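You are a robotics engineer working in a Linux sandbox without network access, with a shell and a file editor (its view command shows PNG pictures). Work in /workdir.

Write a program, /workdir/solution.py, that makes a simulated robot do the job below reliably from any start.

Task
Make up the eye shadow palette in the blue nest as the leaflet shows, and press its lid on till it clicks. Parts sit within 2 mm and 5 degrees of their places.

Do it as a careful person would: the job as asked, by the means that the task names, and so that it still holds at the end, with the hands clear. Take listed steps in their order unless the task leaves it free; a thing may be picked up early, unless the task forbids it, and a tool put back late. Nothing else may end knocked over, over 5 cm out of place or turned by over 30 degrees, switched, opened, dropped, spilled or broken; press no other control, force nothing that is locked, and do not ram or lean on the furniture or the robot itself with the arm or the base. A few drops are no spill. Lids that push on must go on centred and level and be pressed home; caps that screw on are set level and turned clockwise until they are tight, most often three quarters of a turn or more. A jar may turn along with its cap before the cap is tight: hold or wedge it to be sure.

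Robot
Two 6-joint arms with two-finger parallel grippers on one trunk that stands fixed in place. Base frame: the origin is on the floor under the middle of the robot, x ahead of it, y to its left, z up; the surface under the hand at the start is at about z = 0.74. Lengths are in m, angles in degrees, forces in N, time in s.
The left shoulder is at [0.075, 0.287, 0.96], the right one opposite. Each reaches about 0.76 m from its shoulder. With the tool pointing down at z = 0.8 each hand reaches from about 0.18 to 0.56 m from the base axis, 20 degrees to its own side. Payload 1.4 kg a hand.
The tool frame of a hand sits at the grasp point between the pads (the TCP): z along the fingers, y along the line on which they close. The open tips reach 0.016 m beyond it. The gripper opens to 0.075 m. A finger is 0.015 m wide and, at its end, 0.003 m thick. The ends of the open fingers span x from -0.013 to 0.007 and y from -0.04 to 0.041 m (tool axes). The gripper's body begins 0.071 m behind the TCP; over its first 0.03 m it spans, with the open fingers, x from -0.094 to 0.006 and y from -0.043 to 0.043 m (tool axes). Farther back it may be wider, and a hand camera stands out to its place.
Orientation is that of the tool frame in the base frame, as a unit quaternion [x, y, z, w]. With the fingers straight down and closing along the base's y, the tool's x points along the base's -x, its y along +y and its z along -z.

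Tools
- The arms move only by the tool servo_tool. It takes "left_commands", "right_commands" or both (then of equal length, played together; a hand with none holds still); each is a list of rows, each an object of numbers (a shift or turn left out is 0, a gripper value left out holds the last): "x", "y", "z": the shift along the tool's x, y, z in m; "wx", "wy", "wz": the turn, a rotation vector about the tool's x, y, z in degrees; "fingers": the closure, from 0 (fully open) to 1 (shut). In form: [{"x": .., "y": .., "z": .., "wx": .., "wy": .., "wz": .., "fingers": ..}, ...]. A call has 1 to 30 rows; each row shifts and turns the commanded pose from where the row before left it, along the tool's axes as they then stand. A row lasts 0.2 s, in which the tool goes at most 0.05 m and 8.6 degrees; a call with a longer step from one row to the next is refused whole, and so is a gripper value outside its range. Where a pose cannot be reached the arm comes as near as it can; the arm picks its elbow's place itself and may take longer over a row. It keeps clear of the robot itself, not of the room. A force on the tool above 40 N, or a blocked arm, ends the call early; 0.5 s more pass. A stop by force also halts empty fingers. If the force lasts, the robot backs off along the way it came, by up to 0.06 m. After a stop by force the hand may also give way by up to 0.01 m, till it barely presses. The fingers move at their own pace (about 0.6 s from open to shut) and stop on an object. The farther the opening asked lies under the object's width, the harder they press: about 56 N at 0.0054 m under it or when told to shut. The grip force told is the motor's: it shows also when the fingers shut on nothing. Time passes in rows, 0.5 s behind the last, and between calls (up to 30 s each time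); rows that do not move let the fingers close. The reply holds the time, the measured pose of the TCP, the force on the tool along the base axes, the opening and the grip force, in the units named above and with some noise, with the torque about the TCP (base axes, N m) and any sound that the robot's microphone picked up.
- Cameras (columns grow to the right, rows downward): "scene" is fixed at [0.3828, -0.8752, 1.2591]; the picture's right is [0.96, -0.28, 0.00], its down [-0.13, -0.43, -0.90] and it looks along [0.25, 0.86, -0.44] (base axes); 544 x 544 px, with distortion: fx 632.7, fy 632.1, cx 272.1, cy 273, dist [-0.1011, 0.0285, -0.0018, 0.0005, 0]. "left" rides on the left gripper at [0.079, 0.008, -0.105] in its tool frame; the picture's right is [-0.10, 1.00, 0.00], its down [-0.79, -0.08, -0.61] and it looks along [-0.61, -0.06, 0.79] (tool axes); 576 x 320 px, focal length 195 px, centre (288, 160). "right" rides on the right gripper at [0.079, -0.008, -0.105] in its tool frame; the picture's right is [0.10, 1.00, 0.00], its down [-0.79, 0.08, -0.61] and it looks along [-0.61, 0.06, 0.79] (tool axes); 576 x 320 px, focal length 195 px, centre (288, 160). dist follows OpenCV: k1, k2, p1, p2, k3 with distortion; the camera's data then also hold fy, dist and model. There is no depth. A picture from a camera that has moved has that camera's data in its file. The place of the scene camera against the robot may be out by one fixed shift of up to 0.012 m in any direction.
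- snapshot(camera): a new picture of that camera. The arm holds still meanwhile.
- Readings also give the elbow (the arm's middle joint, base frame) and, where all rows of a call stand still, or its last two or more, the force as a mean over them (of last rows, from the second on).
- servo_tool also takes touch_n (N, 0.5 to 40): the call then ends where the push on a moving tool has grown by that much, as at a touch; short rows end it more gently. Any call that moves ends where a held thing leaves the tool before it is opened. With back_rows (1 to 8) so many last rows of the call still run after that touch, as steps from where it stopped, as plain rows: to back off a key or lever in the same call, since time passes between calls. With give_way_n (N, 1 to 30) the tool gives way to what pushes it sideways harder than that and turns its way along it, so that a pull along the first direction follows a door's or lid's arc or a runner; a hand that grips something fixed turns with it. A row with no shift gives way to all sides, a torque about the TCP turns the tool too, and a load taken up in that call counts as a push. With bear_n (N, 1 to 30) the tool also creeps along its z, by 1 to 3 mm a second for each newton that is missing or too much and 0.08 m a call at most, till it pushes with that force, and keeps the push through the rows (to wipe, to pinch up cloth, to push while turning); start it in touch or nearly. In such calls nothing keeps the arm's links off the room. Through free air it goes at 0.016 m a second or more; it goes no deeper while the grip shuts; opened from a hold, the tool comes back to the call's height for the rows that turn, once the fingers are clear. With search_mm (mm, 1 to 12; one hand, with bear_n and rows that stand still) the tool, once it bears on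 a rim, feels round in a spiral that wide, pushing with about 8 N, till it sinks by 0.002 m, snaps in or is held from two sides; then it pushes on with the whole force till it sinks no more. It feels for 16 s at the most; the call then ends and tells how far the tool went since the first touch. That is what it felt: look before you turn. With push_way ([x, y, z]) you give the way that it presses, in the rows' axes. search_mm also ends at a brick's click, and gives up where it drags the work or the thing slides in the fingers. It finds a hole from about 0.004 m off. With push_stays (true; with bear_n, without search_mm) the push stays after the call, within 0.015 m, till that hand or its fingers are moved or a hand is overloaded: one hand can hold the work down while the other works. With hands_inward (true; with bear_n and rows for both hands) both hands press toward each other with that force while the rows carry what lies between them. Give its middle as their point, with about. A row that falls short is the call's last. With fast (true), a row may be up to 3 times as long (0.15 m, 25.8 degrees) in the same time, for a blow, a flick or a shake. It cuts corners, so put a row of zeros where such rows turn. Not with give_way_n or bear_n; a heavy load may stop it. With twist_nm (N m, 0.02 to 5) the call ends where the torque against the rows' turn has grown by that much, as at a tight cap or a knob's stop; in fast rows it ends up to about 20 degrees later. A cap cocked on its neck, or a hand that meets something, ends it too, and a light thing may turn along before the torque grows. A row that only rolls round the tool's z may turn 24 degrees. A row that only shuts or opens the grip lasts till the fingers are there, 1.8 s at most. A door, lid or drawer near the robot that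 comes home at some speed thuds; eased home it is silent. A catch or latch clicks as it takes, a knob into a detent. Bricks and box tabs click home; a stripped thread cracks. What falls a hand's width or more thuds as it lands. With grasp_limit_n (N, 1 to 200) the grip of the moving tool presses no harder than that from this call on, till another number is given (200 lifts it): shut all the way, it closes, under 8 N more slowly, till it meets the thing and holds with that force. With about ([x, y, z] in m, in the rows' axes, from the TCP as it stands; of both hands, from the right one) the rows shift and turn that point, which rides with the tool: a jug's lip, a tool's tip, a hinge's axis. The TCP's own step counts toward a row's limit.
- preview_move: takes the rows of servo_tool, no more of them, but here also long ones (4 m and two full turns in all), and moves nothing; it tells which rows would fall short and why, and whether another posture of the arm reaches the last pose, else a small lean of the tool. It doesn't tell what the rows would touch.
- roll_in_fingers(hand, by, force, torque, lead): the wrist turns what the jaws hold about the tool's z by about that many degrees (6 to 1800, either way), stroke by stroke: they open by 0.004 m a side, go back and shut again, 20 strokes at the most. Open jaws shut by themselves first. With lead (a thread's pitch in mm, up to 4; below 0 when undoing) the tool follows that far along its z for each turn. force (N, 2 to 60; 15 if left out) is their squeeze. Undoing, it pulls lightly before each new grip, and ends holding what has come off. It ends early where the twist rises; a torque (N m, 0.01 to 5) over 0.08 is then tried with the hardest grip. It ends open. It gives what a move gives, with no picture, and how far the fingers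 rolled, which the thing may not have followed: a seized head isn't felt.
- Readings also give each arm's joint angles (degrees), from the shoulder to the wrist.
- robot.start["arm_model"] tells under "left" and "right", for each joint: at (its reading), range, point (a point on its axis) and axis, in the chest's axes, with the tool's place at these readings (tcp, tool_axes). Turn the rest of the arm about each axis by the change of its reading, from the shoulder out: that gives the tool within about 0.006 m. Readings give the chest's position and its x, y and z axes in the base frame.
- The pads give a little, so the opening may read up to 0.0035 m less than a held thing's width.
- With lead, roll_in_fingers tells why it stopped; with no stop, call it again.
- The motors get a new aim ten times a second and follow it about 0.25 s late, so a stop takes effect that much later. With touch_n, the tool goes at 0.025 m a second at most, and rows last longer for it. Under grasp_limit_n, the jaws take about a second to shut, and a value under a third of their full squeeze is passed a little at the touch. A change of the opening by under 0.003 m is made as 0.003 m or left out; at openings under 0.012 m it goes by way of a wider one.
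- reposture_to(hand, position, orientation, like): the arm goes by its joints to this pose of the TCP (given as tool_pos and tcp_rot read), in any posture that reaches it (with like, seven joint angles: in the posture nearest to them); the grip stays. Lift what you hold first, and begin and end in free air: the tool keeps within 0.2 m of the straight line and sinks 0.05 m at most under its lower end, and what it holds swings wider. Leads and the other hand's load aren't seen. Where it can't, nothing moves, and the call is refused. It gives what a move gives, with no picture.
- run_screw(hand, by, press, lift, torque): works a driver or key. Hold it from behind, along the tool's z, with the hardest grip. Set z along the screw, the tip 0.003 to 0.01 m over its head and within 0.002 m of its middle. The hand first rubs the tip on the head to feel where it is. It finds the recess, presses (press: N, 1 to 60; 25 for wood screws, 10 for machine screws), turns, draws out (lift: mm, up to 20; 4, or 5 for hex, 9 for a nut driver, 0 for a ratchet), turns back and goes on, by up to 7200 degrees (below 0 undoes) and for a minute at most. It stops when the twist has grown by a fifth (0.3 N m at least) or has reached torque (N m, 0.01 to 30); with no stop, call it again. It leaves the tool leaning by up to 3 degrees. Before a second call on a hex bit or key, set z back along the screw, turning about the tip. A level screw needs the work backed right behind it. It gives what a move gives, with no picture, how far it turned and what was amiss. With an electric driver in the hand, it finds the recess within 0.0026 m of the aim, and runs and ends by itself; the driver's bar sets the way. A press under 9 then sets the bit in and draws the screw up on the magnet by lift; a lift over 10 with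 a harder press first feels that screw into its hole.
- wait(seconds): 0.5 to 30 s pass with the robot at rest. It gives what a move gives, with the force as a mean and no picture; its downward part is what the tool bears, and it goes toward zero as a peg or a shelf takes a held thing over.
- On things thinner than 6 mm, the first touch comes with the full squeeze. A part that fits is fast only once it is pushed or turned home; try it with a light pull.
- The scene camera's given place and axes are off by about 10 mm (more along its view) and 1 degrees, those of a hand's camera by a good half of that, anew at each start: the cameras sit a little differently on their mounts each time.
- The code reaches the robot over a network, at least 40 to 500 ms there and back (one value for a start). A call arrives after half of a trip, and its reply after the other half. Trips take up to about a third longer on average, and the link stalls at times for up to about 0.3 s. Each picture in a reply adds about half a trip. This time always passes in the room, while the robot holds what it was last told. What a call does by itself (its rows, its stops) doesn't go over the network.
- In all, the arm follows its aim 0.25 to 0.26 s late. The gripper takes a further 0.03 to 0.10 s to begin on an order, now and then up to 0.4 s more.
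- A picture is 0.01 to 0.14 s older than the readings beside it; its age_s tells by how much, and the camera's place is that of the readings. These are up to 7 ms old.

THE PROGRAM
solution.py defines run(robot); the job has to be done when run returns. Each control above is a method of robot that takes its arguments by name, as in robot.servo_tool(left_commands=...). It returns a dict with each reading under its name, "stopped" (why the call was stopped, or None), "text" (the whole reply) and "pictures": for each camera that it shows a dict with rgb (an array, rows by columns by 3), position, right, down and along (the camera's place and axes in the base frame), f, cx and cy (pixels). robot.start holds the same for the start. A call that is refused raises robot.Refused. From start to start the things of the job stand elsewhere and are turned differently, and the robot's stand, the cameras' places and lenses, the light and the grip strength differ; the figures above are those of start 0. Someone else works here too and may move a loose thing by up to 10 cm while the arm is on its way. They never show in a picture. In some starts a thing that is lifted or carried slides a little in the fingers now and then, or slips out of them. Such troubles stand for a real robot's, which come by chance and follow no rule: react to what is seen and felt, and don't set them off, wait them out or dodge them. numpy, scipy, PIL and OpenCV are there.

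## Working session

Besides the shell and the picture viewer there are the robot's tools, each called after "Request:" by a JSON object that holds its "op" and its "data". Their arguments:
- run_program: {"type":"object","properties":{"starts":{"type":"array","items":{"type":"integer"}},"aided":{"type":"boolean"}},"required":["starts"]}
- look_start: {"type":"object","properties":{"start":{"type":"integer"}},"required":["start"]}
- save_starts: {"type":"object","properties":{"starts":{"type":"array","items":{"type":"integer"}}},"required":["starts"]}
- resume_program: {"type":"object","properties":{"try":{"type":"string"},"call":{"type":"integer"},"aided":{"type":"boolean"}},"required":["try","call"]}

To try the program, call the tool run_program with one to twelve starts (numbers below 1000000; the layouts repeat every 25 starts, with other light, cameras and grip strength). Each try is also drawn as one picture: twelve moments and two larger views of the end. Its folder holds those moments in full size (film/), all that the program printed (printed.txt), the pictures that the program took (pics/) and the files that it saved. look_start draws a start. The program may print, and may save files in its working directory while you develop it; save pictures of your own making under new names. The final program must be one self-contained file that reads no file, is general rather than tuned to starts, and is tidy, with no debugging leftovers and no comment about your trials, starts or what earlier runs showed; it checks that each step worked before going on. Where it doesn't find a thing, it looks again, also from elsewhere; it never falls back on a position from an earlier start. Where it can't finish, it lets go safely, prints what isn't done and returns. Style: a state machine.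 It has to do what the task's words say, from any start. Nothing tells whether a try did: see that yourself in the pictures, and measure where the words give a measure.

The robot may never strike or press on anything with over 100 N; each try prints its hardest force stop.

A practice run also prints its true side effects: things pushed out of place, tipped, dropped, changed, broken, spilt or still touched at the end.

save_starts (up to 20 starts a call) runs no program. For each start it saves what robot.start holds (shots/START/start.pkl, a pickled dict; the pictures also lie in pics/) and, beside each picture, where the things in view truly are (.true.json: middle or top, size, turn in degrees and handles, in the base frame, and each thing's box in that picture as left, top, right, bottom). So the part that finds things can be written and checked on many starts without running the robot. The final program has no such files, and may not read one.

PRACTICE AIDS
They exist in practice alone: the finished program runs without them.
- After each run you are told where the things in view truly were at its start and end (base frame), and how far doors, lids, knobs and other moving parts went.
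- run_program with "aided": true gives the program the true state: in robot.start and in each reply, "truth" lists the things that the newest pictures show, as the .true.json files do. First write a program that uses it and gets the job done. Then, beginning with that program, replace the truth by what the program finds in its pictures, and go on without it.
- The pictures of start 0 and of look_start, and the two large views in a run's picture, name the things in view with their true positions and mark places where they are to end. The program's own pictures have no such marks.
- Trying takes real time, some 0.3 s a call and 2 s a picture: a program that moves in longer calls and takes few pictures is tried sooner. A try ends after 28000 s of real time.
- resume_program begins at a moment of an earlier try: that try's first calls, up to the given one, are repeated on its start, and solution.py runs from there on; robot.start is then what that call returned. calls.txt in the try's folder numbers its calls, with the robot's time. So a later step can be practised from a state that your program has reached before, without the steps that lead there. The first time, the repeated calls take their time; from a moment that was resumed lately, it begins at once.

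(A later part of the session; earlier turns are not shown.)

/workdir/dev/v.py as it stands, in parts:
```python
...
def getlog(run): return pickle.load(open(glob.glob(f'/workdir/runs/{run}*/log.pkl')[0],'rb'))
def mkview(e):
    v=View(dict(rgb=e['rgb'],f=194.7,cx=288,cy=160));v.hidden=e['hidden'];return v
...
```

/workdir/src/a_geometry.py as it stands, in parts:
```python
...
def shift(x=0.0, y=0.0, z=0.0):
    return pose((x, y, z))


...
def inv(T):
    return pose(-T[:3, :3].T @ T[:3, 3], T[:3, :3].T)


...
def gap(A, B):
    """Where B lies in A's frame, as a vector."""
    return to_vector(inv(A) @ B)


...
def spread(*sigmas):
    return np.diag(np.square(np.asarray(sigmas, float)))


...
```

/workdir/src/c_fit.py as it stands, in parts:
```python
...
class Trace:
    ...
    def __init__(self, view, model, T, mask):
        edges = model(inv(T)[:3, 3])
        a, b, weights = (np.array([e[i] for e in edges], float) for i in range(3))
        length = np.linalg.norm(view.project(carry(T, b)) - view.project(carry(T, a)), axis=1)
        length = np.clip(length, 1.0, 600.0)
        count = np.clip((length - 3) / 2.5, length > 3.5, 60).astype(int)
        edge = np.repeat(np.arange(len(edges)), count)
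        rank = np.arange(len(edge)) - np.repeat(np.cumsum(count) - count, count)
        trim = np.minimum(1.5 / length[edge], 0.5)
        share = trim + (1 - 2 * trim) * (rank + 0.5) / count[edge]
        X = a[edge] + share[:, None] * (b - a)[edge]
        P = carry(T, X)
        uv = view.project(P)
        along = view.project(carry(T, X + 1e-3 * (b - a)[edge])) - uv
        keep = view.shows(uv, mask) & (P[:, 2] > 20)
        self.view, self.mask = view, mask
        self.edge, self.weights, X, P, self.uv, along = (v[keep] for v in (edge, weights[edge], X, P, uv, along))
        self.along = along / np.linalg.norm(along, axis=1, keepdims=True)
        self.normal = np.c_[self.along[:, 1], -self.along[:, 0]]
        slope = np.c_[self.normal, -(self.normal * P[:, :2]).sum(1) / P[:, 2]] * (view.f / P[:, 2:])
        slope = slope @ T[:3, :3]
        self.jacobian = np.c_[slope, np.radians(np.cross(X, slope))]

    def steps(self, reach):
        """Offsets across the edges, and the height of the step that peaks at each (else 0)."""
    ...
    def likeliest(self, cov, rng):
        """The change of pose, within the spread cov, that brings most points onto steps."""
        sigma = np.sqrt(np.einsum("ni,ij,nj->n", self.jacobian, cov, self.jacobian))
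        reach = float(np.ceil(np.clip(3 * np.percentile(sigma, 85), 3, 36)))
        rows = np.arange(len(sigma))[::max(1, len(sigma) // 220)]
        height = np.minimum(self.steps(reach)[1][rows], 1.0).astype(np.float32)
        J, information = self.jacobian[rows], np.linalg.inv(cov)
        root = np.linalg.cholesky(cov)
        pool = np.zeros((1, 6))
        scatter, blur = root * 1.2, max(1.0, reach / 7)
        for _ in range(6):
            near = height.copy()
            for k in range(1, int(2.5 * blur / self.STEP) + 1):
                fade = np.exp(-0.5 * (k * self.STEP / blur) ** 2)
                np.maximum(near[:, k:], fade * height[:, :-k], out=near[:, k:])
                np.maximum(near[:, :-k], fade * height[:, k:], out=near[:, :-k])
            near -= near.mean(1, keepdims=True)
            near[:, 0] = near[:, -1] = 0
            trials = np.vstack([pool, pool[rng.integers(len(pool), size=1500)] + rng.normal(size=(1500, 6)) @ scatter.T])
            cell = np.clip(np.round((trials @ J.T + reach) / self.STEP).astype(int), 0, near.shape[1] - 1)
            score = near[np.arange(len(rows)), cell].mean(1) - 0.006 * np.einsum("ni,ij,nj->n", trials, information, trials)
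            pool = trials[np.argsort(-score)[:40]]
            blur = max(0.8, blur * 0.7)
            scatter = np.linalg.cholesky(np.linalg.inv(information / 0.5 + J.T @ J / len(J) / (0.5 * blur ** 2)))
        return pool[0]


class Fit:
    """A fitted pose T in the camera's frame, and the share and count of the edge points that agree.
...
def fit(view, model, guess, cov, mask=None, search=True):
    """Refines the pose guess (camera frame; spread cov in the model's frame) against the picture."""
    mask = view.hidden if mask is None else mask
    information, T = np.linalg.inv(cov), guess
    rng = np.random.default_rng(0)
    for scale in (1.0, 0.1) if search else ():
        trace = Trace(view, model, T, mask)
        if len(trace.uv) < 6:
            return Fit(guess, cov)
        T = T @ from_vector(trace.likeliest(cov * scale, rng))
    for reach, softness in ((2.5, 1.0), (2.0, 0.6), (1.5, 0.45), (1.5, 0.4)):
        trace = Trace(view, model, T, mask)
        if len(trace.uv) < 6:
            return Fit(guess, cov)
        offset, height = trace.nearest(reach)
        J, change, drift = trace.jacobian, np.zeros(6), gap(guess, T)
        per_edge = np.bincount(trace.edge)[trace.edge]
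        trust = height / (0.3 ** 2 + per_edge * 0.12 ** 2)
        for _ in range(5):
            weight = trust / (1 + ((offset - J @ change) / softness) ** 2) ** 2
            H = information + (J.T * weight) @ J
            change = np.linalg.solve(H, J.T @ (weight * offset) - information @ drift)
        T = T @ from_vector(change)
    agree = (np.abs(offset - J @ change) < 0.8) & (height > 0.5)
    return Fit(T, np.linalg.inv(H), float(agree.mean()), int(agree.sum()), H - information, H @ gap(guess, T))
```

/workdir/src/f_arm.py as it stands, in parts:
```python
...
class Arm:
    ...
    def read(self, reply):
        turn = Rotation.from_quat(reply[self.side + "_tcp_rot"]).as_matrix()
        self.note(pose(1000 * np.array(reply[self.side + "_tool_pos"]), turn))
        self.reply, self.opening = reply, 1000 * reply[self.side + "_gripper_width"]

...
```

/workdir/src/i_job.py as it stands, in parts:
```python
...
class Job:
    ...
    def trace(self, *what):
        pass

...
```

```bash
cd /workdir; cat src/f_arm.py src/g_find.py src/h_plan.py
```

```text
# ---------------------------------------------------------------- moving an arm

STICTION = np.array([0.08, 0.2, 0.11, 0.11, 0.13, 0.11])
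TRAVEL_HEIGHT = 803.0


class Stuck(Exception):
    """The job cannot go on."""


class Arm:
    """Moves one hand to true poses, and takes its pictures."""

    def __init__(self, robot, world, side):
        self.robot, self.world, self.side = robot, world, side
        self.mount, self.balance = MOUNTS[side], np.ones(3)
        self.q = self.reply = self.opening = None
        self.read(robot.start)
        self.anchor()

    @property
    def tool(self):
        return self.world.tool(self.side, self.q)

    @property
    def camera(self):
        return self.tool @ self.mount

    def note(self, T):
        q = joints_for(self.side, T)
        if self.q is not None:
            self.world.arm_moved(self.side, norm(q - self.q))
        self.q = q

    def read(self, reply):
        turn = Rotation.from_quat(reply[self.side + "_tcp_rot"]).as_matrix()
        self.note(pose(1000 * np.array(reply[self.side + "_tool_pos"]), turn))
        self.reply, self.opening = reply, 1000 * reply[self.side + "_gripper_width"]

    def anchor(self):
        """Takes the commanded pose to be where the arm stands."""
        self.command = self.aim = self.q
        self.way, self.touching = np.zeros(6), False

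    def send(self, rows, **options):
        """Plays rows; tells whether all of them ran."""
        for k in range(0, len(rows), 30):
            self.read(self.robot.servo_tool(**{self.side + "_commands": rows[k:k + 30]}, **options))
            if self.reply["stopped"]:
                self.anchor()
                return False
        return True

    def follow(self, path, step=30.0, opening=None, touch=False, **options):
        """Goes through joint angles, making up for most of the last move's error and for stiction."""
        lag = self.command - self.aim + (0 if self.touching else 0.7 * (self.aim - self.q)) - STICTION * self.way
        rows, before = [], self.aim if self.touching else self.q
        for q in path:
            self.way = np.where(np.abs(q - before) > 0.03, np.sign(q - before), self.way)
            command = np.clip(q + lag + STICTION * self.way, JOINT_LOW - 1, JOINT_HIGH + 1)
            move = gap(forward(self.side, self.command), forward(self.side, command))
            count = int(np.ceil(max(norm(move[:3]) / step, norm(move[3:]) / 7.5, 1)))
            poses = [forward(self.side, c) for c in np.linspace(self.command, command, count + 1)]
            for A, B in zip(poses, poses[1:]):
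                row = gap(A, B) * (0.001, 0.001, 0.001, 1, 1, 1)
                rows.append(dict(zip(("x", "y", "z", "wx", "wy", "wz"), row.tolist())))
            self.command, before = command, q
        if opening is not None:
            rows[0]["fingers"] = 1 - min(opening / WIDEST, 1)
        self.aim, self.touching = path[-1], touch
        return self.send(rows + [{}, {}], **options)

    def joints(self, target):
        return self.world.joints(self.side, target)

    def reaches(self, target, margin=1.0):
        return leeway(self.joints(target)) > margin

    def go(self, *targets, step=8.0, **options):
        """Short, straight moves."""
        return self.follow([np.clip(self.joints(T), JOINT_LOW, JOINT_HIGH) for T in targets], step, **options)

    def travel(self, target, **options):
        """Goes up to a safe height, across, and down to the target."""
        def raised(T):
            return shift(z=max(0.0, TRAVEL_HEIGHT - (T @ TIP)[2, 3])) @ T

        move = gap(self.tool, target)
        if norm((target - self.tool)[:2, 3]) < 15 and norm(move[3:]) < 8:
            return self.go(target, step=15, **options)
        up, over, end = (np.clip(self.joints(T), JOINT_LOW, JOINT_HIGH) for T in (raised(self.tool), raised(target), target))
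        path = [up, up] if norm(up - self.q) > 0.3 else []
        path += sweep(self.side, up, over) + ([over, end] if norm(end - over) > 0.3 else [])
        return self.follow(path, **options)

    def set_fingers(self, opening, **options):
        return self.send([{"fingers": 1 - min(opening / WIDEST, 1)}, {}], **options)

    def look(self):
        picture = self.robot.snapshot(camera=self.side)["pictures"][self.side]
        axes = Rotation.from_matrix(np.array([picture["right"], picture["down"], picture["along"]]).T).as_matrix()
        self.note(pose(1000 * np.array(picture["position"]), axes) @ inv(MOUNTS[self.side]))
        view = View(picture, self.balance)
        view.hidden = view.cover([carry(inv(self.mount), shape) for shape in gripper_shapes(self.opening)])
        return view

    def calibrate(self, view):
        """Finds the camera's place from the fingers' outline and its colour cast from the table."""
        guess = inv(MOUNTS[self.side])
        found = fit(view, fingers_model(self.opening), guess, moved_spread(spread(4, 4, 7, 0.4, 0.4, 0.4), guess), 0 * view.hidden)
        if not found.good(0.8, 60):
            return False
        self.mount = inv(found.T)
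        colours, shown = from_above(view, self.camera, TABLE, view.hidden)
        plain = colours[shown & (np.abs(warmth(colours)) < 0.15)]
        table = np.median(plain[plain.sum(1) >= np.median(plain.sum(1))], axis=0)
        self.balance = self.balance * 195 / table
        return True

# ---------------------------------------------------------------- finding things on the table

CELL = 2.0
AREA_X, AREA_Y = np.arange(150, 720, CELL), np.arange(-600, 640, CELL)


def from_above(view, camera, z, mask):
    """The picture laid out on the level z over the working area, and which cells it shows."""
    points = carry(inv(camera), np.stack(np.broadcast_arrays(AREA_X[:, None], AREA_Y[None, :], z), -1))
    uv = view.project(points)
    near = (points[..., 2] > 40) & (np.linalg.norm(points, axis=-1) < 2.2 * (camera[2, 3] - z))
    return view.colours(uv), view.shows(uv, mask) & near


def stencil(name, yaw):
    """Weights that sum a likeness over the thing's shape, less that over its surroundings."""
    kind = KINDS[name]
    length = 58 if name == "applicator" else kind.length
    reach = int(np.hypot(length, kind.width) / 2 / CELL) + 6
    x, y = CELL * np.mgrid[-reach:reach + 1, -reach:reach + 1]
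    c, s = np.cos(np.radians(yaw)), np.sin(np.radians(yaw))
    beyond = np.maximum(np.abs(c * x + s * y) - length / 2, np.abs(c * y - s * x) - kind.width / 2)
    if name == "lid":
        inside, outside = np.abs(beyond + 2) < 4, (beyond < -9) | ((beyond > 5) & (beyond < 10))
    else:
        inside, outside = beyond <= 0, (beyond > 2) & (beyond < 9)
    return (inside / inside.sum() - outside / outside.sum()).astype(np.float32)


def candidates(view, camera, name, mask, count=4):
    """Poses in the base frame at which the picture looks like the thing, the likeliest first."""
    kind = KINDS[name]
    colours, shown = from_above(view, camera, kind.stand, mask)
    likeness = (kind.likeness(colours) * shown).astype(np.float32)
    yaws = np.arange(0, 180, 10.0 if kind.small else 5.0)
    scores = np.array([cv2.filter2D(likeness, -1, stencil(name, yaw), borderType=cv2.BORDER_CONSTANT) for yaw in yaws])
    best = scores.max(0)
    for _ in range(count):
        i, j = np.unravel_index(best.argmax(), best.shape)
        if best[i, j] < 0.1:
            return
        yield flat(AREA_X[i], AREA_Y[j], kind.stand, yaws[scores[:, i, j].argmax()])
        best[max(i - 12, 0):i + 13, max(j - 12, 0):j + 13] = 0


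def colour_at(view, T, points):
    return np.median(view.colours(view.project(carry(T, points))[None])[0], axis=0)


def has_colours(view, T, name):
    """Whether a pan or the applicator shows its own colours at this pose."""
    if name in SHADES:
        colour = colour_at(view, T, np.vstack([rectangle(12, 15), rectangle(5, 6)]))
        return max(SHADES, key=lambda shade: likeness_to(shade)(colour)) == name and likeness_to(name)(colour) > 0.02
    if name == "applicator":
        tips = [colour_at(view, T, rectangle(6, 2, x, z=-1)) for x in (-36, 36)]
        return all(0.07 < warmth(tip) < 0.3 and tip.mean() > 120 for tip in tips)
    return True


def detect(view, camera, name, mask):
    """The guess and the fit of the thing anywhere in the picture, or None."""
    kind, best = KINDS[name], None
    turns = (0, 90) if kind.small else (0,) if len(kind.turns) > 1 else (0, 180)
    for candidate in candidates(view, camera, name, mask):
        for turn in turns:
            guess = inv(camera) @ candidate @ rz(turn)
            cov = spread(2, 2, 1, 3, 3, 8) if kind.small else spread(7, 3, 1, 3, 3, 3)
            found = fit(view, kind.model, guess, cov + along_ray(guess, 8 if kind.small else 12), mask)
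            whole = len(Trace(view, kind.model, found.T, 0 * mask).uv) if found.count else 0
            enough = found.good(0.8, 14) if kind.small else found.good(0.6, 30)
            if enough and found.count > 0.5 * whole and has_colours(view, found.T, name) and (best is None or found.share > best[1].share):
                best = guess, found
        if best and best[1].share > 0.75:
            break
    return best

# ---------------------------------------------------------------- choosing grips and viewpoints


def strain(arm, tool):
    """A cost for working at this tool pose: nothing with room in all joints, endless if out of reach."""
    room = min(leeway(arm.joints(shift(z=up) @ tool)) for up in (0, 30))
    return np.inf if room < 4 else max(0.0, 18 - room) ** 2 / 10


class Grip:
    """A way to hold a part: the tool's pose in the part's frame, and what speaks against it."""

    def __init__(self, kind, heading, lean, cant=0.0, along=0.0):
        self.span = kind.width if heading % 180 == 0 else kind.length
        self.cant = cant
        depth = max(kind.bite, 3 + self.span / 2 * abs(np.sin(np.radians(cant)))) - 5.5 * abs(np.sin(np.radians(lean)))
        self.tool = shift(along, 0, -depth) @ rz(heading) @ DOWN @ rx(cant) @ ry(-lean) @ inv(TIP)
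        self.cost = lean ** 2 / 60 + along ** 2 / 60 + abs(cant) * 2 + cant ** 2 / 4 + (3 if heading % 180 else 0)


def grips_for(name):
    kind = KINDS[name]
    headings = (0, 90, 180, 270) if kind.small else (0, 180)
    cants = (0, 3, -3, 6, -6, 9, -9, 12, -12, 15, -15, 18, -18) if name == "lid" else (0, 3, -3, 6, -6) if kind.length > 100 else (0,)
    places = (0, 12, -12, 24, -24) if kind.length > 100 else (0,)
    grips = itertools.product(headings, (0, -8, 8, 16, 22, 28, 34), cants, places)
    return sorted((Grip(kind, *grip) for grip in grips), key=lambda grip: grip.cost)


def options(arms, name, T):
    """Each arm and grip by which the part can be held at the pose T, with its cost."""
    costs = ((grip.cost + strain(arm, T @ grip.tool), arm, grip) for arm in arms for grip in grips_for(name))
    return sorted((option for option in costs if option[0] < np.inf), key=lambda option: option[0])


def best_carry(picks, goals):
    """The cheapest of the picks that also reaches one of the goals: (cost, arm, grip, goal)."""
    best = (np.inf, None, None, None)
    for cost, arm, grip in picks:
        if cost >= best[0]:
            break
        for goal in goals:
            total = cost + strain(arm, goal @ grip.tool)
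            if total < best[0]:
                best = (total, arm, grip, goal)
    return best


def vantage(arm, point, distance, heading):
    """A tool pose from which the hand's camera sees the point clear of the fingers, or None."""
    best = (np.inf, None)
    ray = np.array([0, -0.38, 1]) * distance / norm((0.38, 1))
    for turn, lean in itertools.product(range(-180, 180, 20), (0, -12, 12, 24)):
        tool = rz(heading + turn) @ DOWN @ ry(-lean)
        tool[:3, 3] = point - carry(tool @ arm.mount, ray)
        clear = tool[0, 3] > 230 and (tool @ TIP)[2, 3] > TRAVEL_HEIGHT - 10
        cost = strain(arm, tool) + turn ** 2 / 900 + lean ** 2 / 100 if clear else np.inf
        if cost < best[0]:
            best = (cost, tool)
    return best[1]
```

```bash
cd /workdir; cat src/i_job.py; cat dev/v.py dev/dbg.py
```

```text
# ---------------------------------------------------------------- the job

SQUEEZE = 25.0
SURVEY = (("left", 440, 20), ("left", 530, 340), ("right", 440, -20), ("right", 540, -320))
IN_SEAT = spread(0.6, 0.6, 0.3, 0.2, 0.2, 0.4)


class Job:
    """The state machine. Each state does one step, checks it and returns the next state."""

    def __init__(self, robot):
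        self.robot, self.world = robot, World()
        self.arms = {side: Arm(robot, self.world, side) for side in SIDE}
        self.done = []
        self.part = self.arm = self.grip = self.goal = None
        self.held = self.held_cov = self.taken = None
        self.levelled = set()

    # ------------------------------------------------------------ seeing

    def mask_for(self, arm, view, name):
        """What hides the thing from this hand: the gripper, what it holds, and higher things."""
        world, eye = self.world, inv(arm.camera)
        top = world.pose(name)[2, 3] if name in world.poses else -np.inf
        others = [other for other in world.poses if other not in (name, "lid", "nest") and world.pose(other)[2, 3] > top + 2]
        shapes = [carry(eye @ world.pose(other), KINDS[other].corners) for other in others]
        if name not in world.poses and name in SHADES and "nest" in world.poses:
            shapes.append(carry(eye @ world.pose("nest"), rectangle(180, 36, y=STRIP_Y)))
        if self.held is not None and arm is self.arm and self.part != "lid":
            shapes.append(carry(inv(arm.mount) @ self.held, KINDS[self.part].corners))
        return view.cover([shape for shape in shapes if shape[:, 2].min() > 10], 1)

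    def track(self, arm, view, name):
        """Refines a known thing's pose from the picture; tells whether it showed there."""
        world, kind = self.world, KINDS[name]
        guess = inv(arm.camera) @ world.pose(name)
        if guess[2, 3] < 30 or norm(guess[:3, 3]) > 400:
            return False
        H = world.sensitivity(arm.side, arm.q, name)
        cov = H @ world.cov @ H.T * 2 + spread(0.7, 0.7, 0.7, 0.4, 0.4, 0.5)
        found = fit(view, kind.model, guess, cov, self.mask_for(arm, view, name))
        self.trace(arm, view, name, guess, found)
        if not (found.good(0.6, 10) if kind.length < 100 else found.good(0.5, 30)):
            return False
        world.update(H, *evidence(kind, found))
        self.settle(name)
        return True

    def trace(self, *what):
        pass

    def settle(self, name):
        """Once a thing's height is well known, pins it to the stand or the floor it evidently lies on."""
        world, kind = self.world, KINDS[name]
        T = world.pose(name)
        if name in self.levelled or name in world.nested or world.spread_of(name)[2, 2] > 2.6 ** 2 or tilt_of(T) > 5:
            return
        for z, sigma in ((kind.stand, 0.2), (TABLE + 1.5 + kind.height, 1.5)):
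            if abs(T[2, 3] - z) < 4.5:
                world.lay_level(name, z, sigma)
                self.levelled.add(name)
                return

    def discover(self, arm, view, name):
        world = self.world
        sighting = detect(view, arm.camera, name, self.mask_for(arm, view, name))
        if sighting is None:
            return False
        guess, found = sighting
        self.levelled.discard(name)
        world.put(name, arm.camera @ guess, spread(50, 50, 0.1, 0.05, 0.05, 30) if name == "nest" else spread(50, 50, 7, 4, 4, 30))
        world.update(world.sensitivity(arm.side, arm.q, name), *evidence(KINDS[name], found))
        self.trace(arm, view, name, guess, found)
        return True

    def observe(self, arm, names=None):
        """Takes a picture and refines the known things in it; gives the picture and those that showed."""
        view = arm.look()
        known = [name for name in KINDS if name in self.world.poses and (names is None or name in names)]
        return view, {name for name in known if self.track(arm, view, name)}

    def look_at(self, arm, point, distance, heading):
        tool = vantage(arm, point, distance, heading)
        if tool is not None:
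            self.make_room(arm)
            arm.travel(tool, opening=WIDEST if self.held is None else None)
        return tool is not None

    def make_room(self, arm):
        for other in self.arms.values():
            park = flat(270, SIDE[other.side] * 380, 950, 0) @ DOWN
            if other is not arm and norm((other.tool - park)[:3, 3]) > 60:
                other.travel(park, step=45)

    def see_held(self, view):
        """Refines the part's pose in the hand; tells whether it is still there."""
        kind, eye = KINDS[self.part], inv(self.arm.mount)
        guess = eye @ self.taken
        found = fit(view, kind.model, guess, self.held_cov * 2 + spread(0.5, 0.5, 0.5, 0.5, 0.5, 0.5))
        self.trace(self.arm, view, "held", guess, found)
        if not found.good(0.5, 8):
            return False
        information, pull = evidence(kind, found)
        self.held = self.taken @ from_vector(np.linalg.solve(np.linalg.inv(self.held_cov) + information, pull))
        return True

    # ------------------------------------------------------------ states

    def survey(self):
        for side, x, y in SURVEY:
            arm = self.arms[side]
            self.look_at(arm, (x, y, 760), 300, -SIDE[side] * 80)
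            if arm.mount is MOUNTS[side] and not arm.calibrate(arm.look()):
                raise Stuck("the fingers do not show in the hand's camera")
            view, _ = self.observe(arm)
            for name in KINDS:
                if name not in self.world.poses:
                    self.discover(arm, view, name)
        return self.choose

    def choose(self):
        self.part = next((name for name in PARTS if name not in self.done), None)
        if self.part is None:
            return None
        world = self.world
        picks = options(self.arms.values(), self.part, levelled(world.pose(self.part)))
        cost, self.arm, self.grip, goal = best_carry(picks, [world.seat(self.part) @ rz(turn) for turn in KINDS[self.part].turns])
        if self.arm is None:
            raise Stuck("no way to carry the " + self.part)
        print(self.part, self.arm.side, round(cost, 1))
        return self.approach

    def approach(self):
        arm, world, part = self.arm, self.world, self.part
        self.make_room(arm)
        opening = min(self.grip.span + 13, WIDEST)
        arm.travel(shift(z=40) @ levelled(world.pose(part)) @ self.grip.tool, opening=opening)
        for height in (14, 5, 0):
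            if part not in self.observe(arm)[1]:
                raise Stuck("lost the " + part)
            arm.go(shift(z=height) @ levelled(world.pose(part)) @ self.grip.tool)
        for _ in range(4):
            self.observe(arm)
            target = levelled(world.pose(part)) @ self.grip.tool
            error = (arm.tool @ TIP - target @ TIP)[:3, 3]
            if norm(error[:2]) < 1.3 and abs(error[2]) < 0.7:
                break
            arm.go(target)
        return self.grasp

    def grasp(self):
        arm, world, part = self.arm, self.world, self.part
        lying = inv(arm.tool) @ world.pose(part)
        arm.send([{"fingers": 1.0}, {}], grasp_limit_n=SQUEEZE)
        print("  width", arm.opening, arm.reply[arm.side + "_grasp_force"])
        lying[1, 3] = 0
        self.held = self.taken = lying
        self.held_cov = moved_spread(spread(0.8, 0.3, 0.8, 1, 1, 1), pose(turn=lying[:3, :3]))
        start = world.pose(part)
        world.forget(part)
        self.see_held(arm.look())
        arm.go(shift(z=8) @ arm.tool, shift(z=30) @ arm.tool)
        if not self.see_held(arm.look()):
            raise Stuck("dropped the " + part)
        return self.bring

    def over_seat(self, height):
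        """The tool pose that holds the part's foot this high over the rim of its seat."""
        return shift(z=KINDS[self.part].sink + height) @ levelled(self.world.seat(self.part)) @ rz(self.goal) @ inv(self.held)

    def seat_error(self):
        return gap(levelled(self.world.seat(self.part)), self.arm.tool @ self.held @ rz(-self.goal))

    def sight(self):
        view, seen = self.observe(self.arm, ["nest"] + self.done)
        if not self.see_held(view):
            print("  held part not seen")
        if "nest" not in seen:
            raise Stuck("lost the nest")

    def bring(self):
        arm, kind = self.arm, KINDS[self.part]
        self.goal = min(kind.turns, key=lambda turn: strain(arm, self.world.seat(self.part) @ rz(turn) @ inv(self.held)))
        arm.travel(self.over_seat(30), step=22)
        for height in (12, 6, 4, 2):
            self.sight()
            arm.go(self.over_seat(height))
        return self.insert

    def insert(self):
        arm, kind = self.arm, KINDS[self.part]
        for attempt in range(8):
            self.sight()
            print("  above", self.seat_error())
            arm.go(self.over_seat(-kind.sink - 1), touch=True)
            self.sight()
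            error = self.seat_error()
            print("  down ", error, arm.reply[arm.side + "_force"])
            if error[2] < max(kind.sink - 1.7, 1.5):
                return self.release
            for height in (5, 3.5, 2):
                arm.go(self.over_seat(height))
        raise Stuck("the " + self.part + " does not go in")

    def release(self):
        arm, world, part = self.arm, self.world, self.part
        arm.set_fingers(self.grip.span + 4)
        self.held = None
        arm.go(shift(z=10) @ arm.tool, shift(z=30) @ arm.tool)
        world.put(part, world.seat(part), spread(1, 1, 1.5, 3, 3, 2), nested=True)
        arm.set_fingers(WIDEST)
        self.observe(arm)
        print("  lies ", gap(world.seat(part), world.pose(part)))
        self.done.append(part)
        return self.choose


def run(robot):
    job = Job(robot)
    state = job.survey
    try:
        while state:
            state = state()
    except Stuck as reason:
        print("Not done:", reason)
# v.py run pics(comma/range) [scale] [box] [cols] [gamma] : overlay of logged fits
from dbg import *
def getlog(run): return pickle.load(open(glob.glob(f'/workdir/runs/{run}*/log.pkl')[0],'rb'))
def mkview(e):
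    v=View(dict(rgb=e['rgb'],f=194.7,cx=288,cy=160));v.hidden=e['hidden'];return v
if __name__=='__main__':
    L=getlog(sys.argv[1]);ks=[]
    for p in sys.argv[2].split(','):
        a=list(map(int,p.split('-')));ks+=list(range(a[0],a[-1]+1))
    sc=int(sys.argv[3]) if len(sys.argv)>3 else 1
    box=tuple(map(int,sys.argv[4].split(','))) if len(sys.argv)>4 and sys.argv[4]!='-' else None
    ims=[]
    for k in ks:
        e=L[k];v=mkview(e);print(k,e['state'],e['side'],' '.join(f'{f[0]}:{f[4]:.2f}/{f[5]}' for f in e['fits'] if f[5] or f[0]=='held'))
        items=[(KINDS[f[1]].model,f[3],None) for f in e['fits'] if f[5] and not os.environ.get('RAW')]
        im=draw(v,items,sc,box,float(sys.argv[6]) if len(sys.argv)>6 else .8).copy();cv2.putText(im,str(k),(4,16),0,.6,(255,0,255),2);ims.append(im)
    sheet(ims,int(sys.argv[5]) if len(sys.argv)>5 else 3)
import sys,os,pickle,json,glob,time
import numpy as np, cv2
from PIL import Image
np.set_printoptions(precision=2,suppress=True,linewidth=170)
for _f in sorted(glob.glob('/workdir/src/*.py')): exec(compile(open(_f).read(),_f,'exec'),globals())
def load(path):
    d=json.load(open(path[:-4]+'.json'));d['rgb']=np.array(Image.open(path).convert('RGB'));return d
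def campose(d):
    R=np.array([d['right'],d['down'],d['along']]).T;u,_,v=np.linalg.svd(R);return pose(np.array(d['position'])*1e3,u@v)
def draw(view,items,sc=3,box=None,gamma=.7):
    "items: (model,T,mask)"
    im=cv2.resize((255*np.clip(view.rgb/255,0,1)**gamma).astype('u1'),None,fx=sc,fy=sc,interpolation=cv2.INTER_CUBIC)
    for model,T,mask in items:
        tr=Trace(view,model,T,view.hidden if mask is None else mask)
        if not len(tr.uv): continue
        o,h=tr.nearest(1.5)
        for p,a,b in zip(tr.uv,o,h):
            cv2.circle(im,tuple(int(round(v*16)) for v in (p+.5)*sc-.5),16,(0,255,0) if abs(a)<.8 and b>.5 else (255,0,0),-1,cv2.LINE_AA,4)
    if box is not None: x,y,w,h=box;im=im[y*sc:(y+h)*sc,x*sc:(x+w)*sc]
    return im
def sheet(ims,cols,out='/tmp/a.png'):
    w=max(i.shape[1] for i in ims);h=max(i.shape[0] for i in ims);W=np.zeros((h*((len(ims)+cols-1)//cols),w*cols,3),'u1')
    for k,i in enumerate(ims): W[(k//cols)*h:(k//cols)*h+i.shape[0],(k%cols)*w:(k%cols)*w+i.shape[1]]=i
    Image.fromarray(W).save(out)
```

```bash
cd /workdir/dev && python v.py 012 0-11 && cat ../runs/012_start3/printed.txt
```

```text
0 survey None left 
1 survey None left nest:0.96/342
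2 survey None left case:0.77/138 insert:0.94/199 lid:0.74/152
3 survey None right 
4 survey None right nest:0.99/395
5 survey None right pink:0.94/15 gold:1.00/24 purple:1.00/16 green:1.00/16
6 approach case left case:0.57/253 insert:0.60/166 lid:1.00/191
7 approach case left case:0.52/210 insert:1.00/283 lid:1.00/169
8 approach case left case:0.52/194 insert:1.00/297 lid:1.00/149
9 approach case left case:0.44/159 insert:1.00/296 lid:1.00/143
10 grasp case left held:0.48/155
11 grasp case left held:0.47/138
[survey None c0 p0]
[choose None c12 p6]
case left 0.0
[approach case c12 p6]
[grasp case c21 p10]
  width 55.7 23.1
Not done: dropped the case
```

View /tmp/a.png

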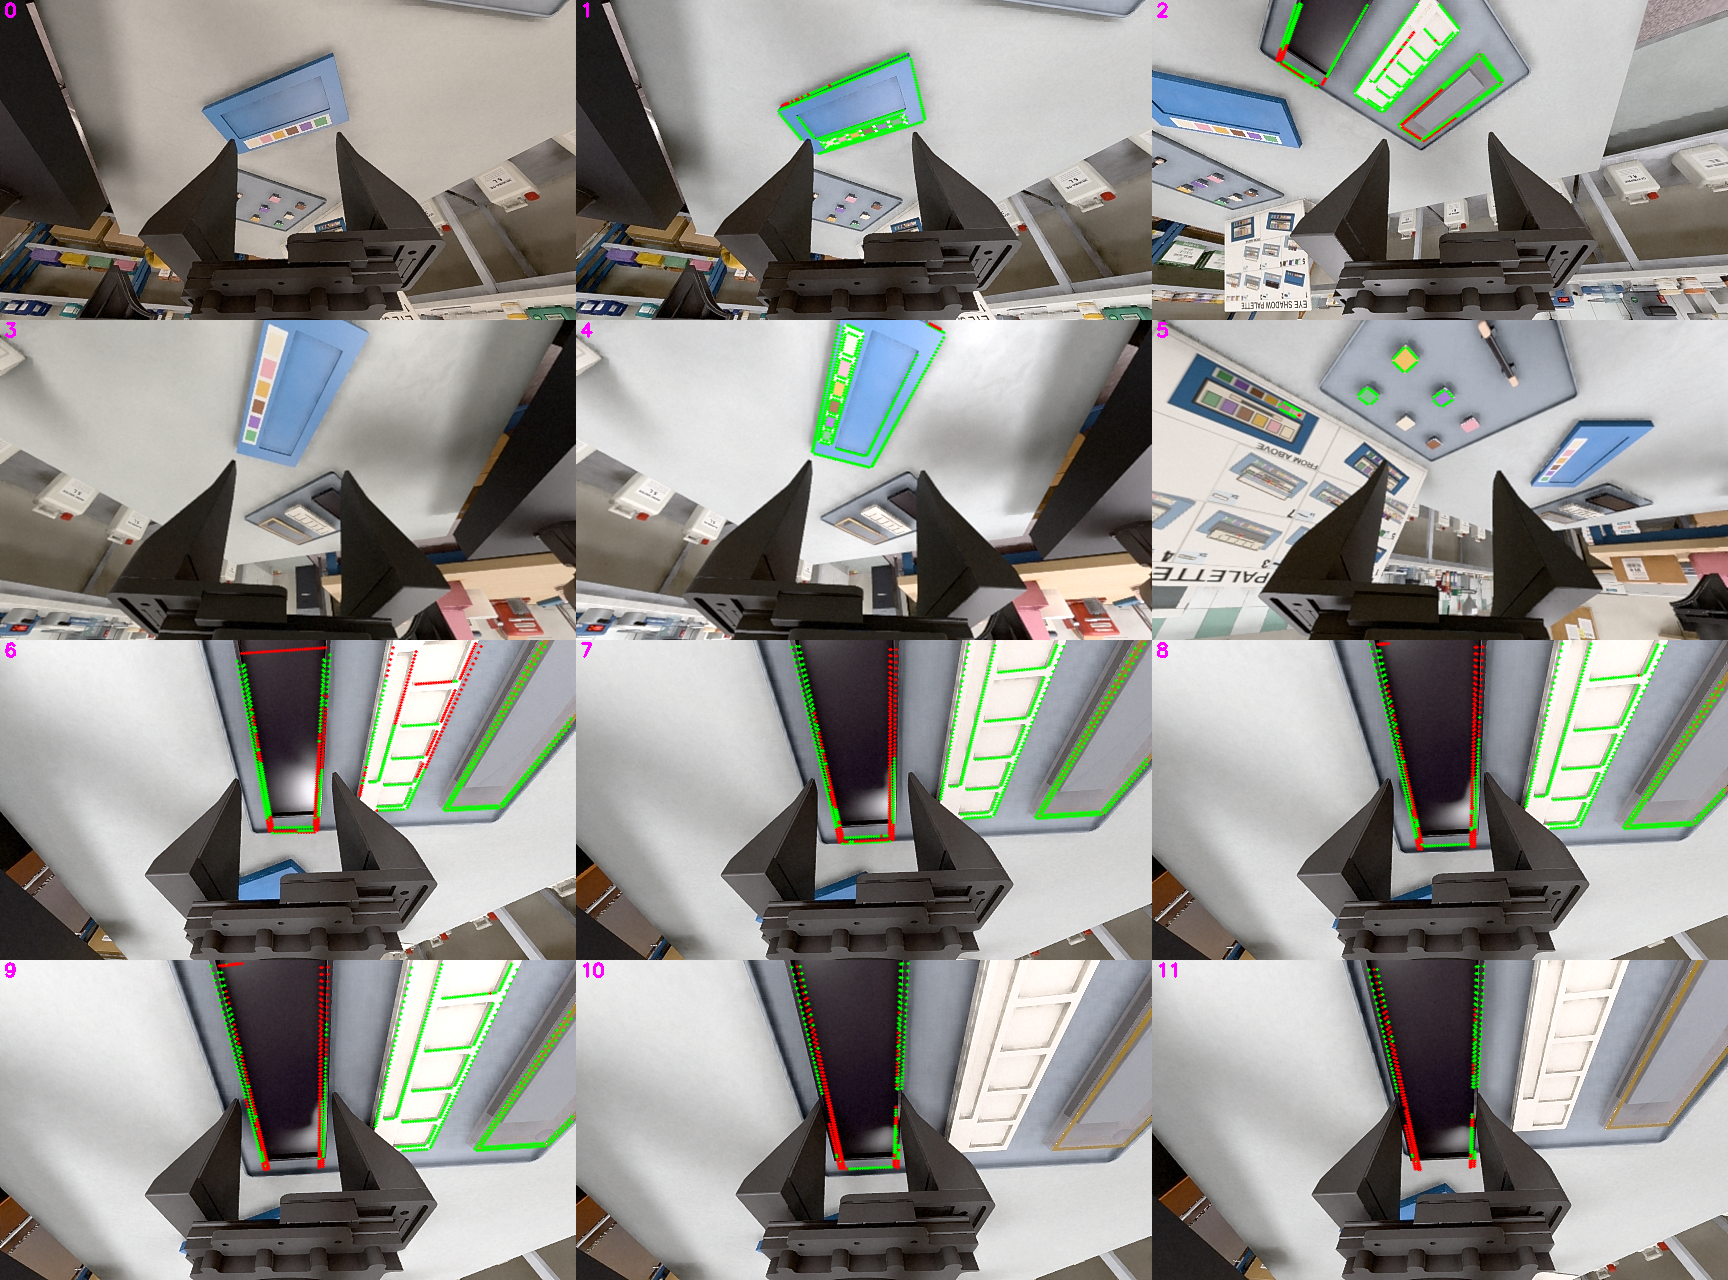

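```bash
cd /workdir/dev && RAW=1 python v.py 012 6,9,11 3 180,0,200,240 3 0.5
```

```text
6 approach case left case:0.57/253 insert:0.60/166 lid:1.00/191
9 approach case left case:0.44/159 insert:1.00/296 lid:1.00/143
11 grasp case left held:0.47/138
```

View /tmp/a.png

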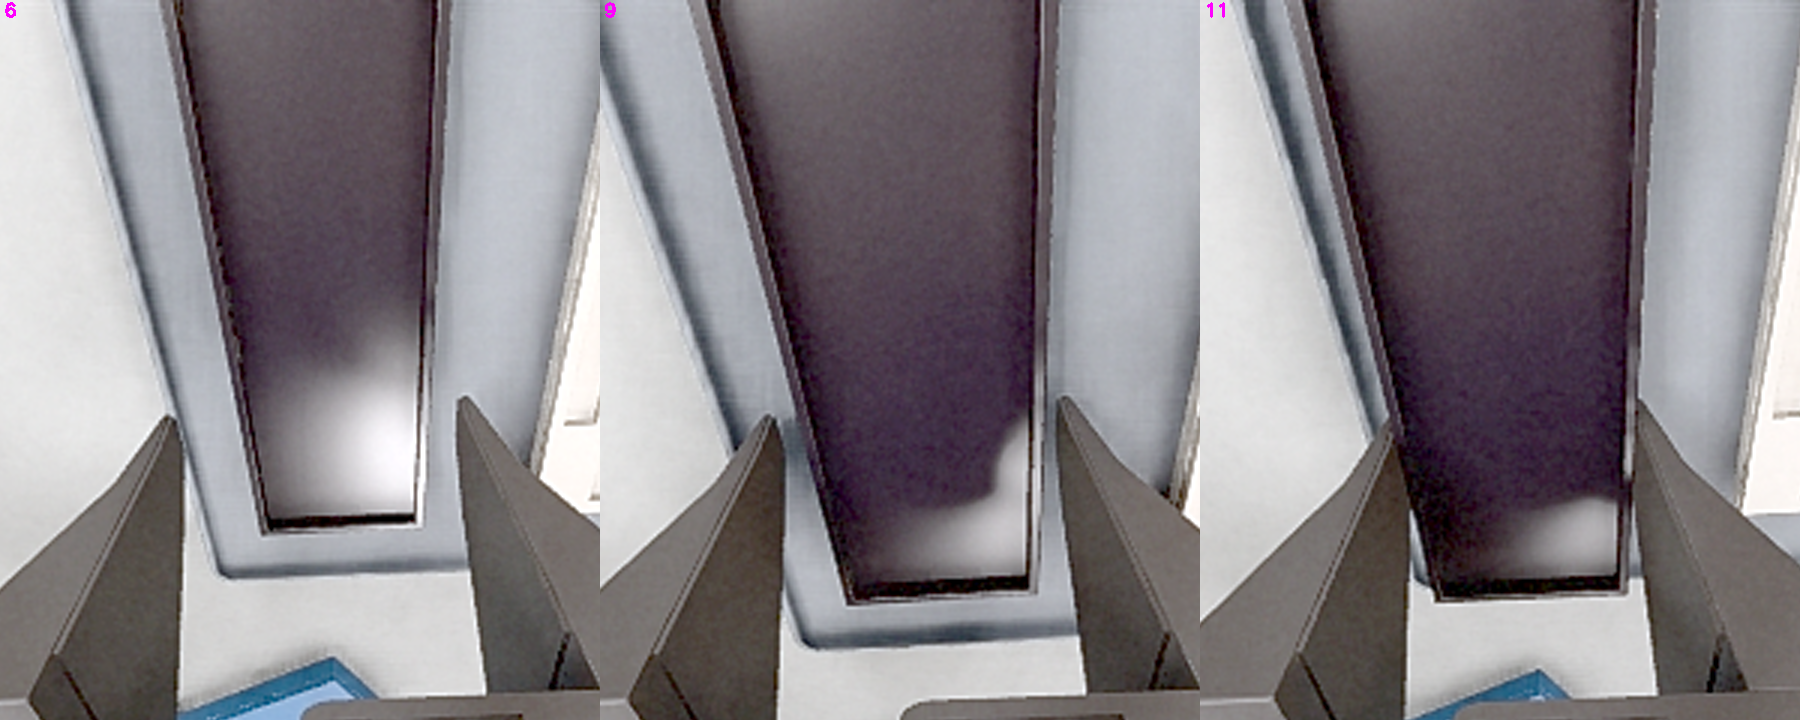

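```bash
cd /workdir
python - <<'E'
import re
p='/workdir/src/c_fit.py';s=open(p).read()
s=s.replace("""        self.along = along / np.linalg.norm""","""        self.fellows = np.bincount(self.edge)[self.edge]
        self.along = along / np.linalg.norm""")
s=s.replace("""        height = np.minimum(self.steps(reach)[1][rows], 1.0).astype(np.float32)
""","""        height = np.minimum(self.steps(reach)[1][rows], 1.0).astype(np.float32)
        say = self.fellows[rows] ** -0.5 / np.sum(self.fellows[rows] ** -0.5)
""")
s=s.replace("score = near[np.arange(len(rows)), cell].mean(1) -","score = near[np.arange(len(rows)), cell] @ say -")
s=s.replace("""        per_edge = np.bincount(trace.edge)[trace.edge]
        trust = height / (0.3 ** 2 + per_edge * 0.12 ** 2)""","""        trust = height / (0.3 ** 2 + trace.fellows * 0.12 ** 2)""")
s=s.replace("""    return Fit(T, np.linalg.inv(H), float(agree.mean()), int(agree.sum()), H - information, H @ gap(guess, T))""","""    share = float(np.average(agree, weights=trace.fellows ** -0.5))
    return Fit(T, np.linalg.inv(H), share, int(agree.sum()), H - information, H @ gap(guess, T))""")
open(p,'w').write(s)
E
cd dev; cat reach1.py | head -50; cat > t2.py <<'E'
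from v import *
L=getlog('012')
for k in (6,7,8,9,10,11):
    e=L[k];v=mkview(e)
    f=[f for f in e['fits'] if f[1]=='case'][0]
    out=[]
    for dx in (-30,-20,-10,0,10,20,30):
        r=fit(v,case_model,f[3]@shift(dx),spread(5,2,2,2,2,2))
        out.append('%.0f:%.2f'%(gap(f[3],r.T)[0],r.share))
    print(k,out)
E
python t2.py
```

```text
from dbg import *
def things(s):
    T=json.load(open(f'/workdir/shots/{s}/pics/000_scene.true.json'))['things'];out={}
    for f in ('left','right'):
        T+=json.load(open(f'/workdir/shots/{s}/pics/000_{f}.true.json'))['things']
    pans={}
    for t in T:
        if 'yaw' not in t: continue
        P=flat(t['centre'][0]*1e3,t['centre'][1]*1e3,t['foot_top_z'][1]*1e3,t['yaw'])
        if 'pan' in t['name']: pans[tuple(t['centre'])]=P
        else: out[t['name'].split()[-1] if 'tray' not in t['name'] else t['name'].split()[0]]=P
    return out,list(pans.values())
def ok(side,T,elbow=28):
    for up in(0,25):
        q=joints_for(side,shift(z=up)@T)
        if q is None or (q<JOINT_LOW+5).any() or (q>JOINT_HIGH-5).any() or q[2]<elbow: return False
    return True
def grip(yaw,lean,side=0,off=0): return shift(off,0,-4)@rz(yaw)@DOWN@rx(side)@ry(-lean)@shift(-3,0,-15.5)
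if __name__=='__main__':
  for s in range(25):
    o,pans=things(s);N=o.get('nest');line=f'{s} nest {N[0,3]:.0f} {N[1,3]:.0f} {yaw_of(N):.0f}:'
    for name in('case','insert','lid'):
        if name not in o: line+=' ?';continue
        P=o[name];best=None;pick=None;pl=None
        for sl in(0,4,8,12,16,20):
          for y,l,off,sg in itertools.product((0,180),(0,10,-10,20,30),(0,25,-25),(1,-1)):
            g=grip(y,l,sl*sg,off)
            if ok('left',P@g):
                if pick is None: pick=sl
                for flip in((0,180) if name!='insert' else (0,)):
                    if best is None and ok('left',N@shift(0,8,8)@rz(flip)@g): best=(sl,l,off)
            if pl is None and name=='lid':
                for a in('left','right'):
                    if ok(a,N@shift(0,8,8)@g): pl=(a[0],sl,l,off)
        line+=f' {name} pick{pick} {best}'
    line+=f' place{pl}'
    n=0;m=0
    for k in range(6):
        W=N@shift((k-2.5)*26,15,12)
        m+=any(ok(a,W@grip(y,l)) for a in SIDE for y in(0,90,180,270) for l in(0,10,-10,20,30))
        P=pans[k%len(pans)]
        n+=any(ok('right',P@grip(y,l)) and ok('right',W@rz(f)@grip(y,l)) for f in(0,180) for y in(0,90,180,270) for l in(0,10,-10,20,25,30))
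    print(line,'pans direct',n,'placeable',m)
6 ['-32:0.34', '-7:0.57', '-2:0.60', '0:0.59', '8:0.69', '26:0.74', '33:0.83']
7 ['-30:0.42', '-16:0.42', '-2:0.58', '7:0.62', '11:0.66', '33:0.75', '33:0.73']
8 ['-30:0.59', '-20:0.59', '-10:0.62', '9:0.72', '23:0.68', '31:0.86', '31:0.86']
9 ['-30:0.56', '-20:0.57', '-10:0.61', '-2:0.58', '11:0.73', '31:0.81', '32:0.83']
10 ['-30:0.49', '-20:0.51', '-10:0.53', '9:0.66', '23:0.63', '30:0.78', '31:0.78']
11 ['-30:0.50', '-20:0.51', '-10:0.53', '0:0.65', '19:0.59', '32:0.76', '32:0.77']
```

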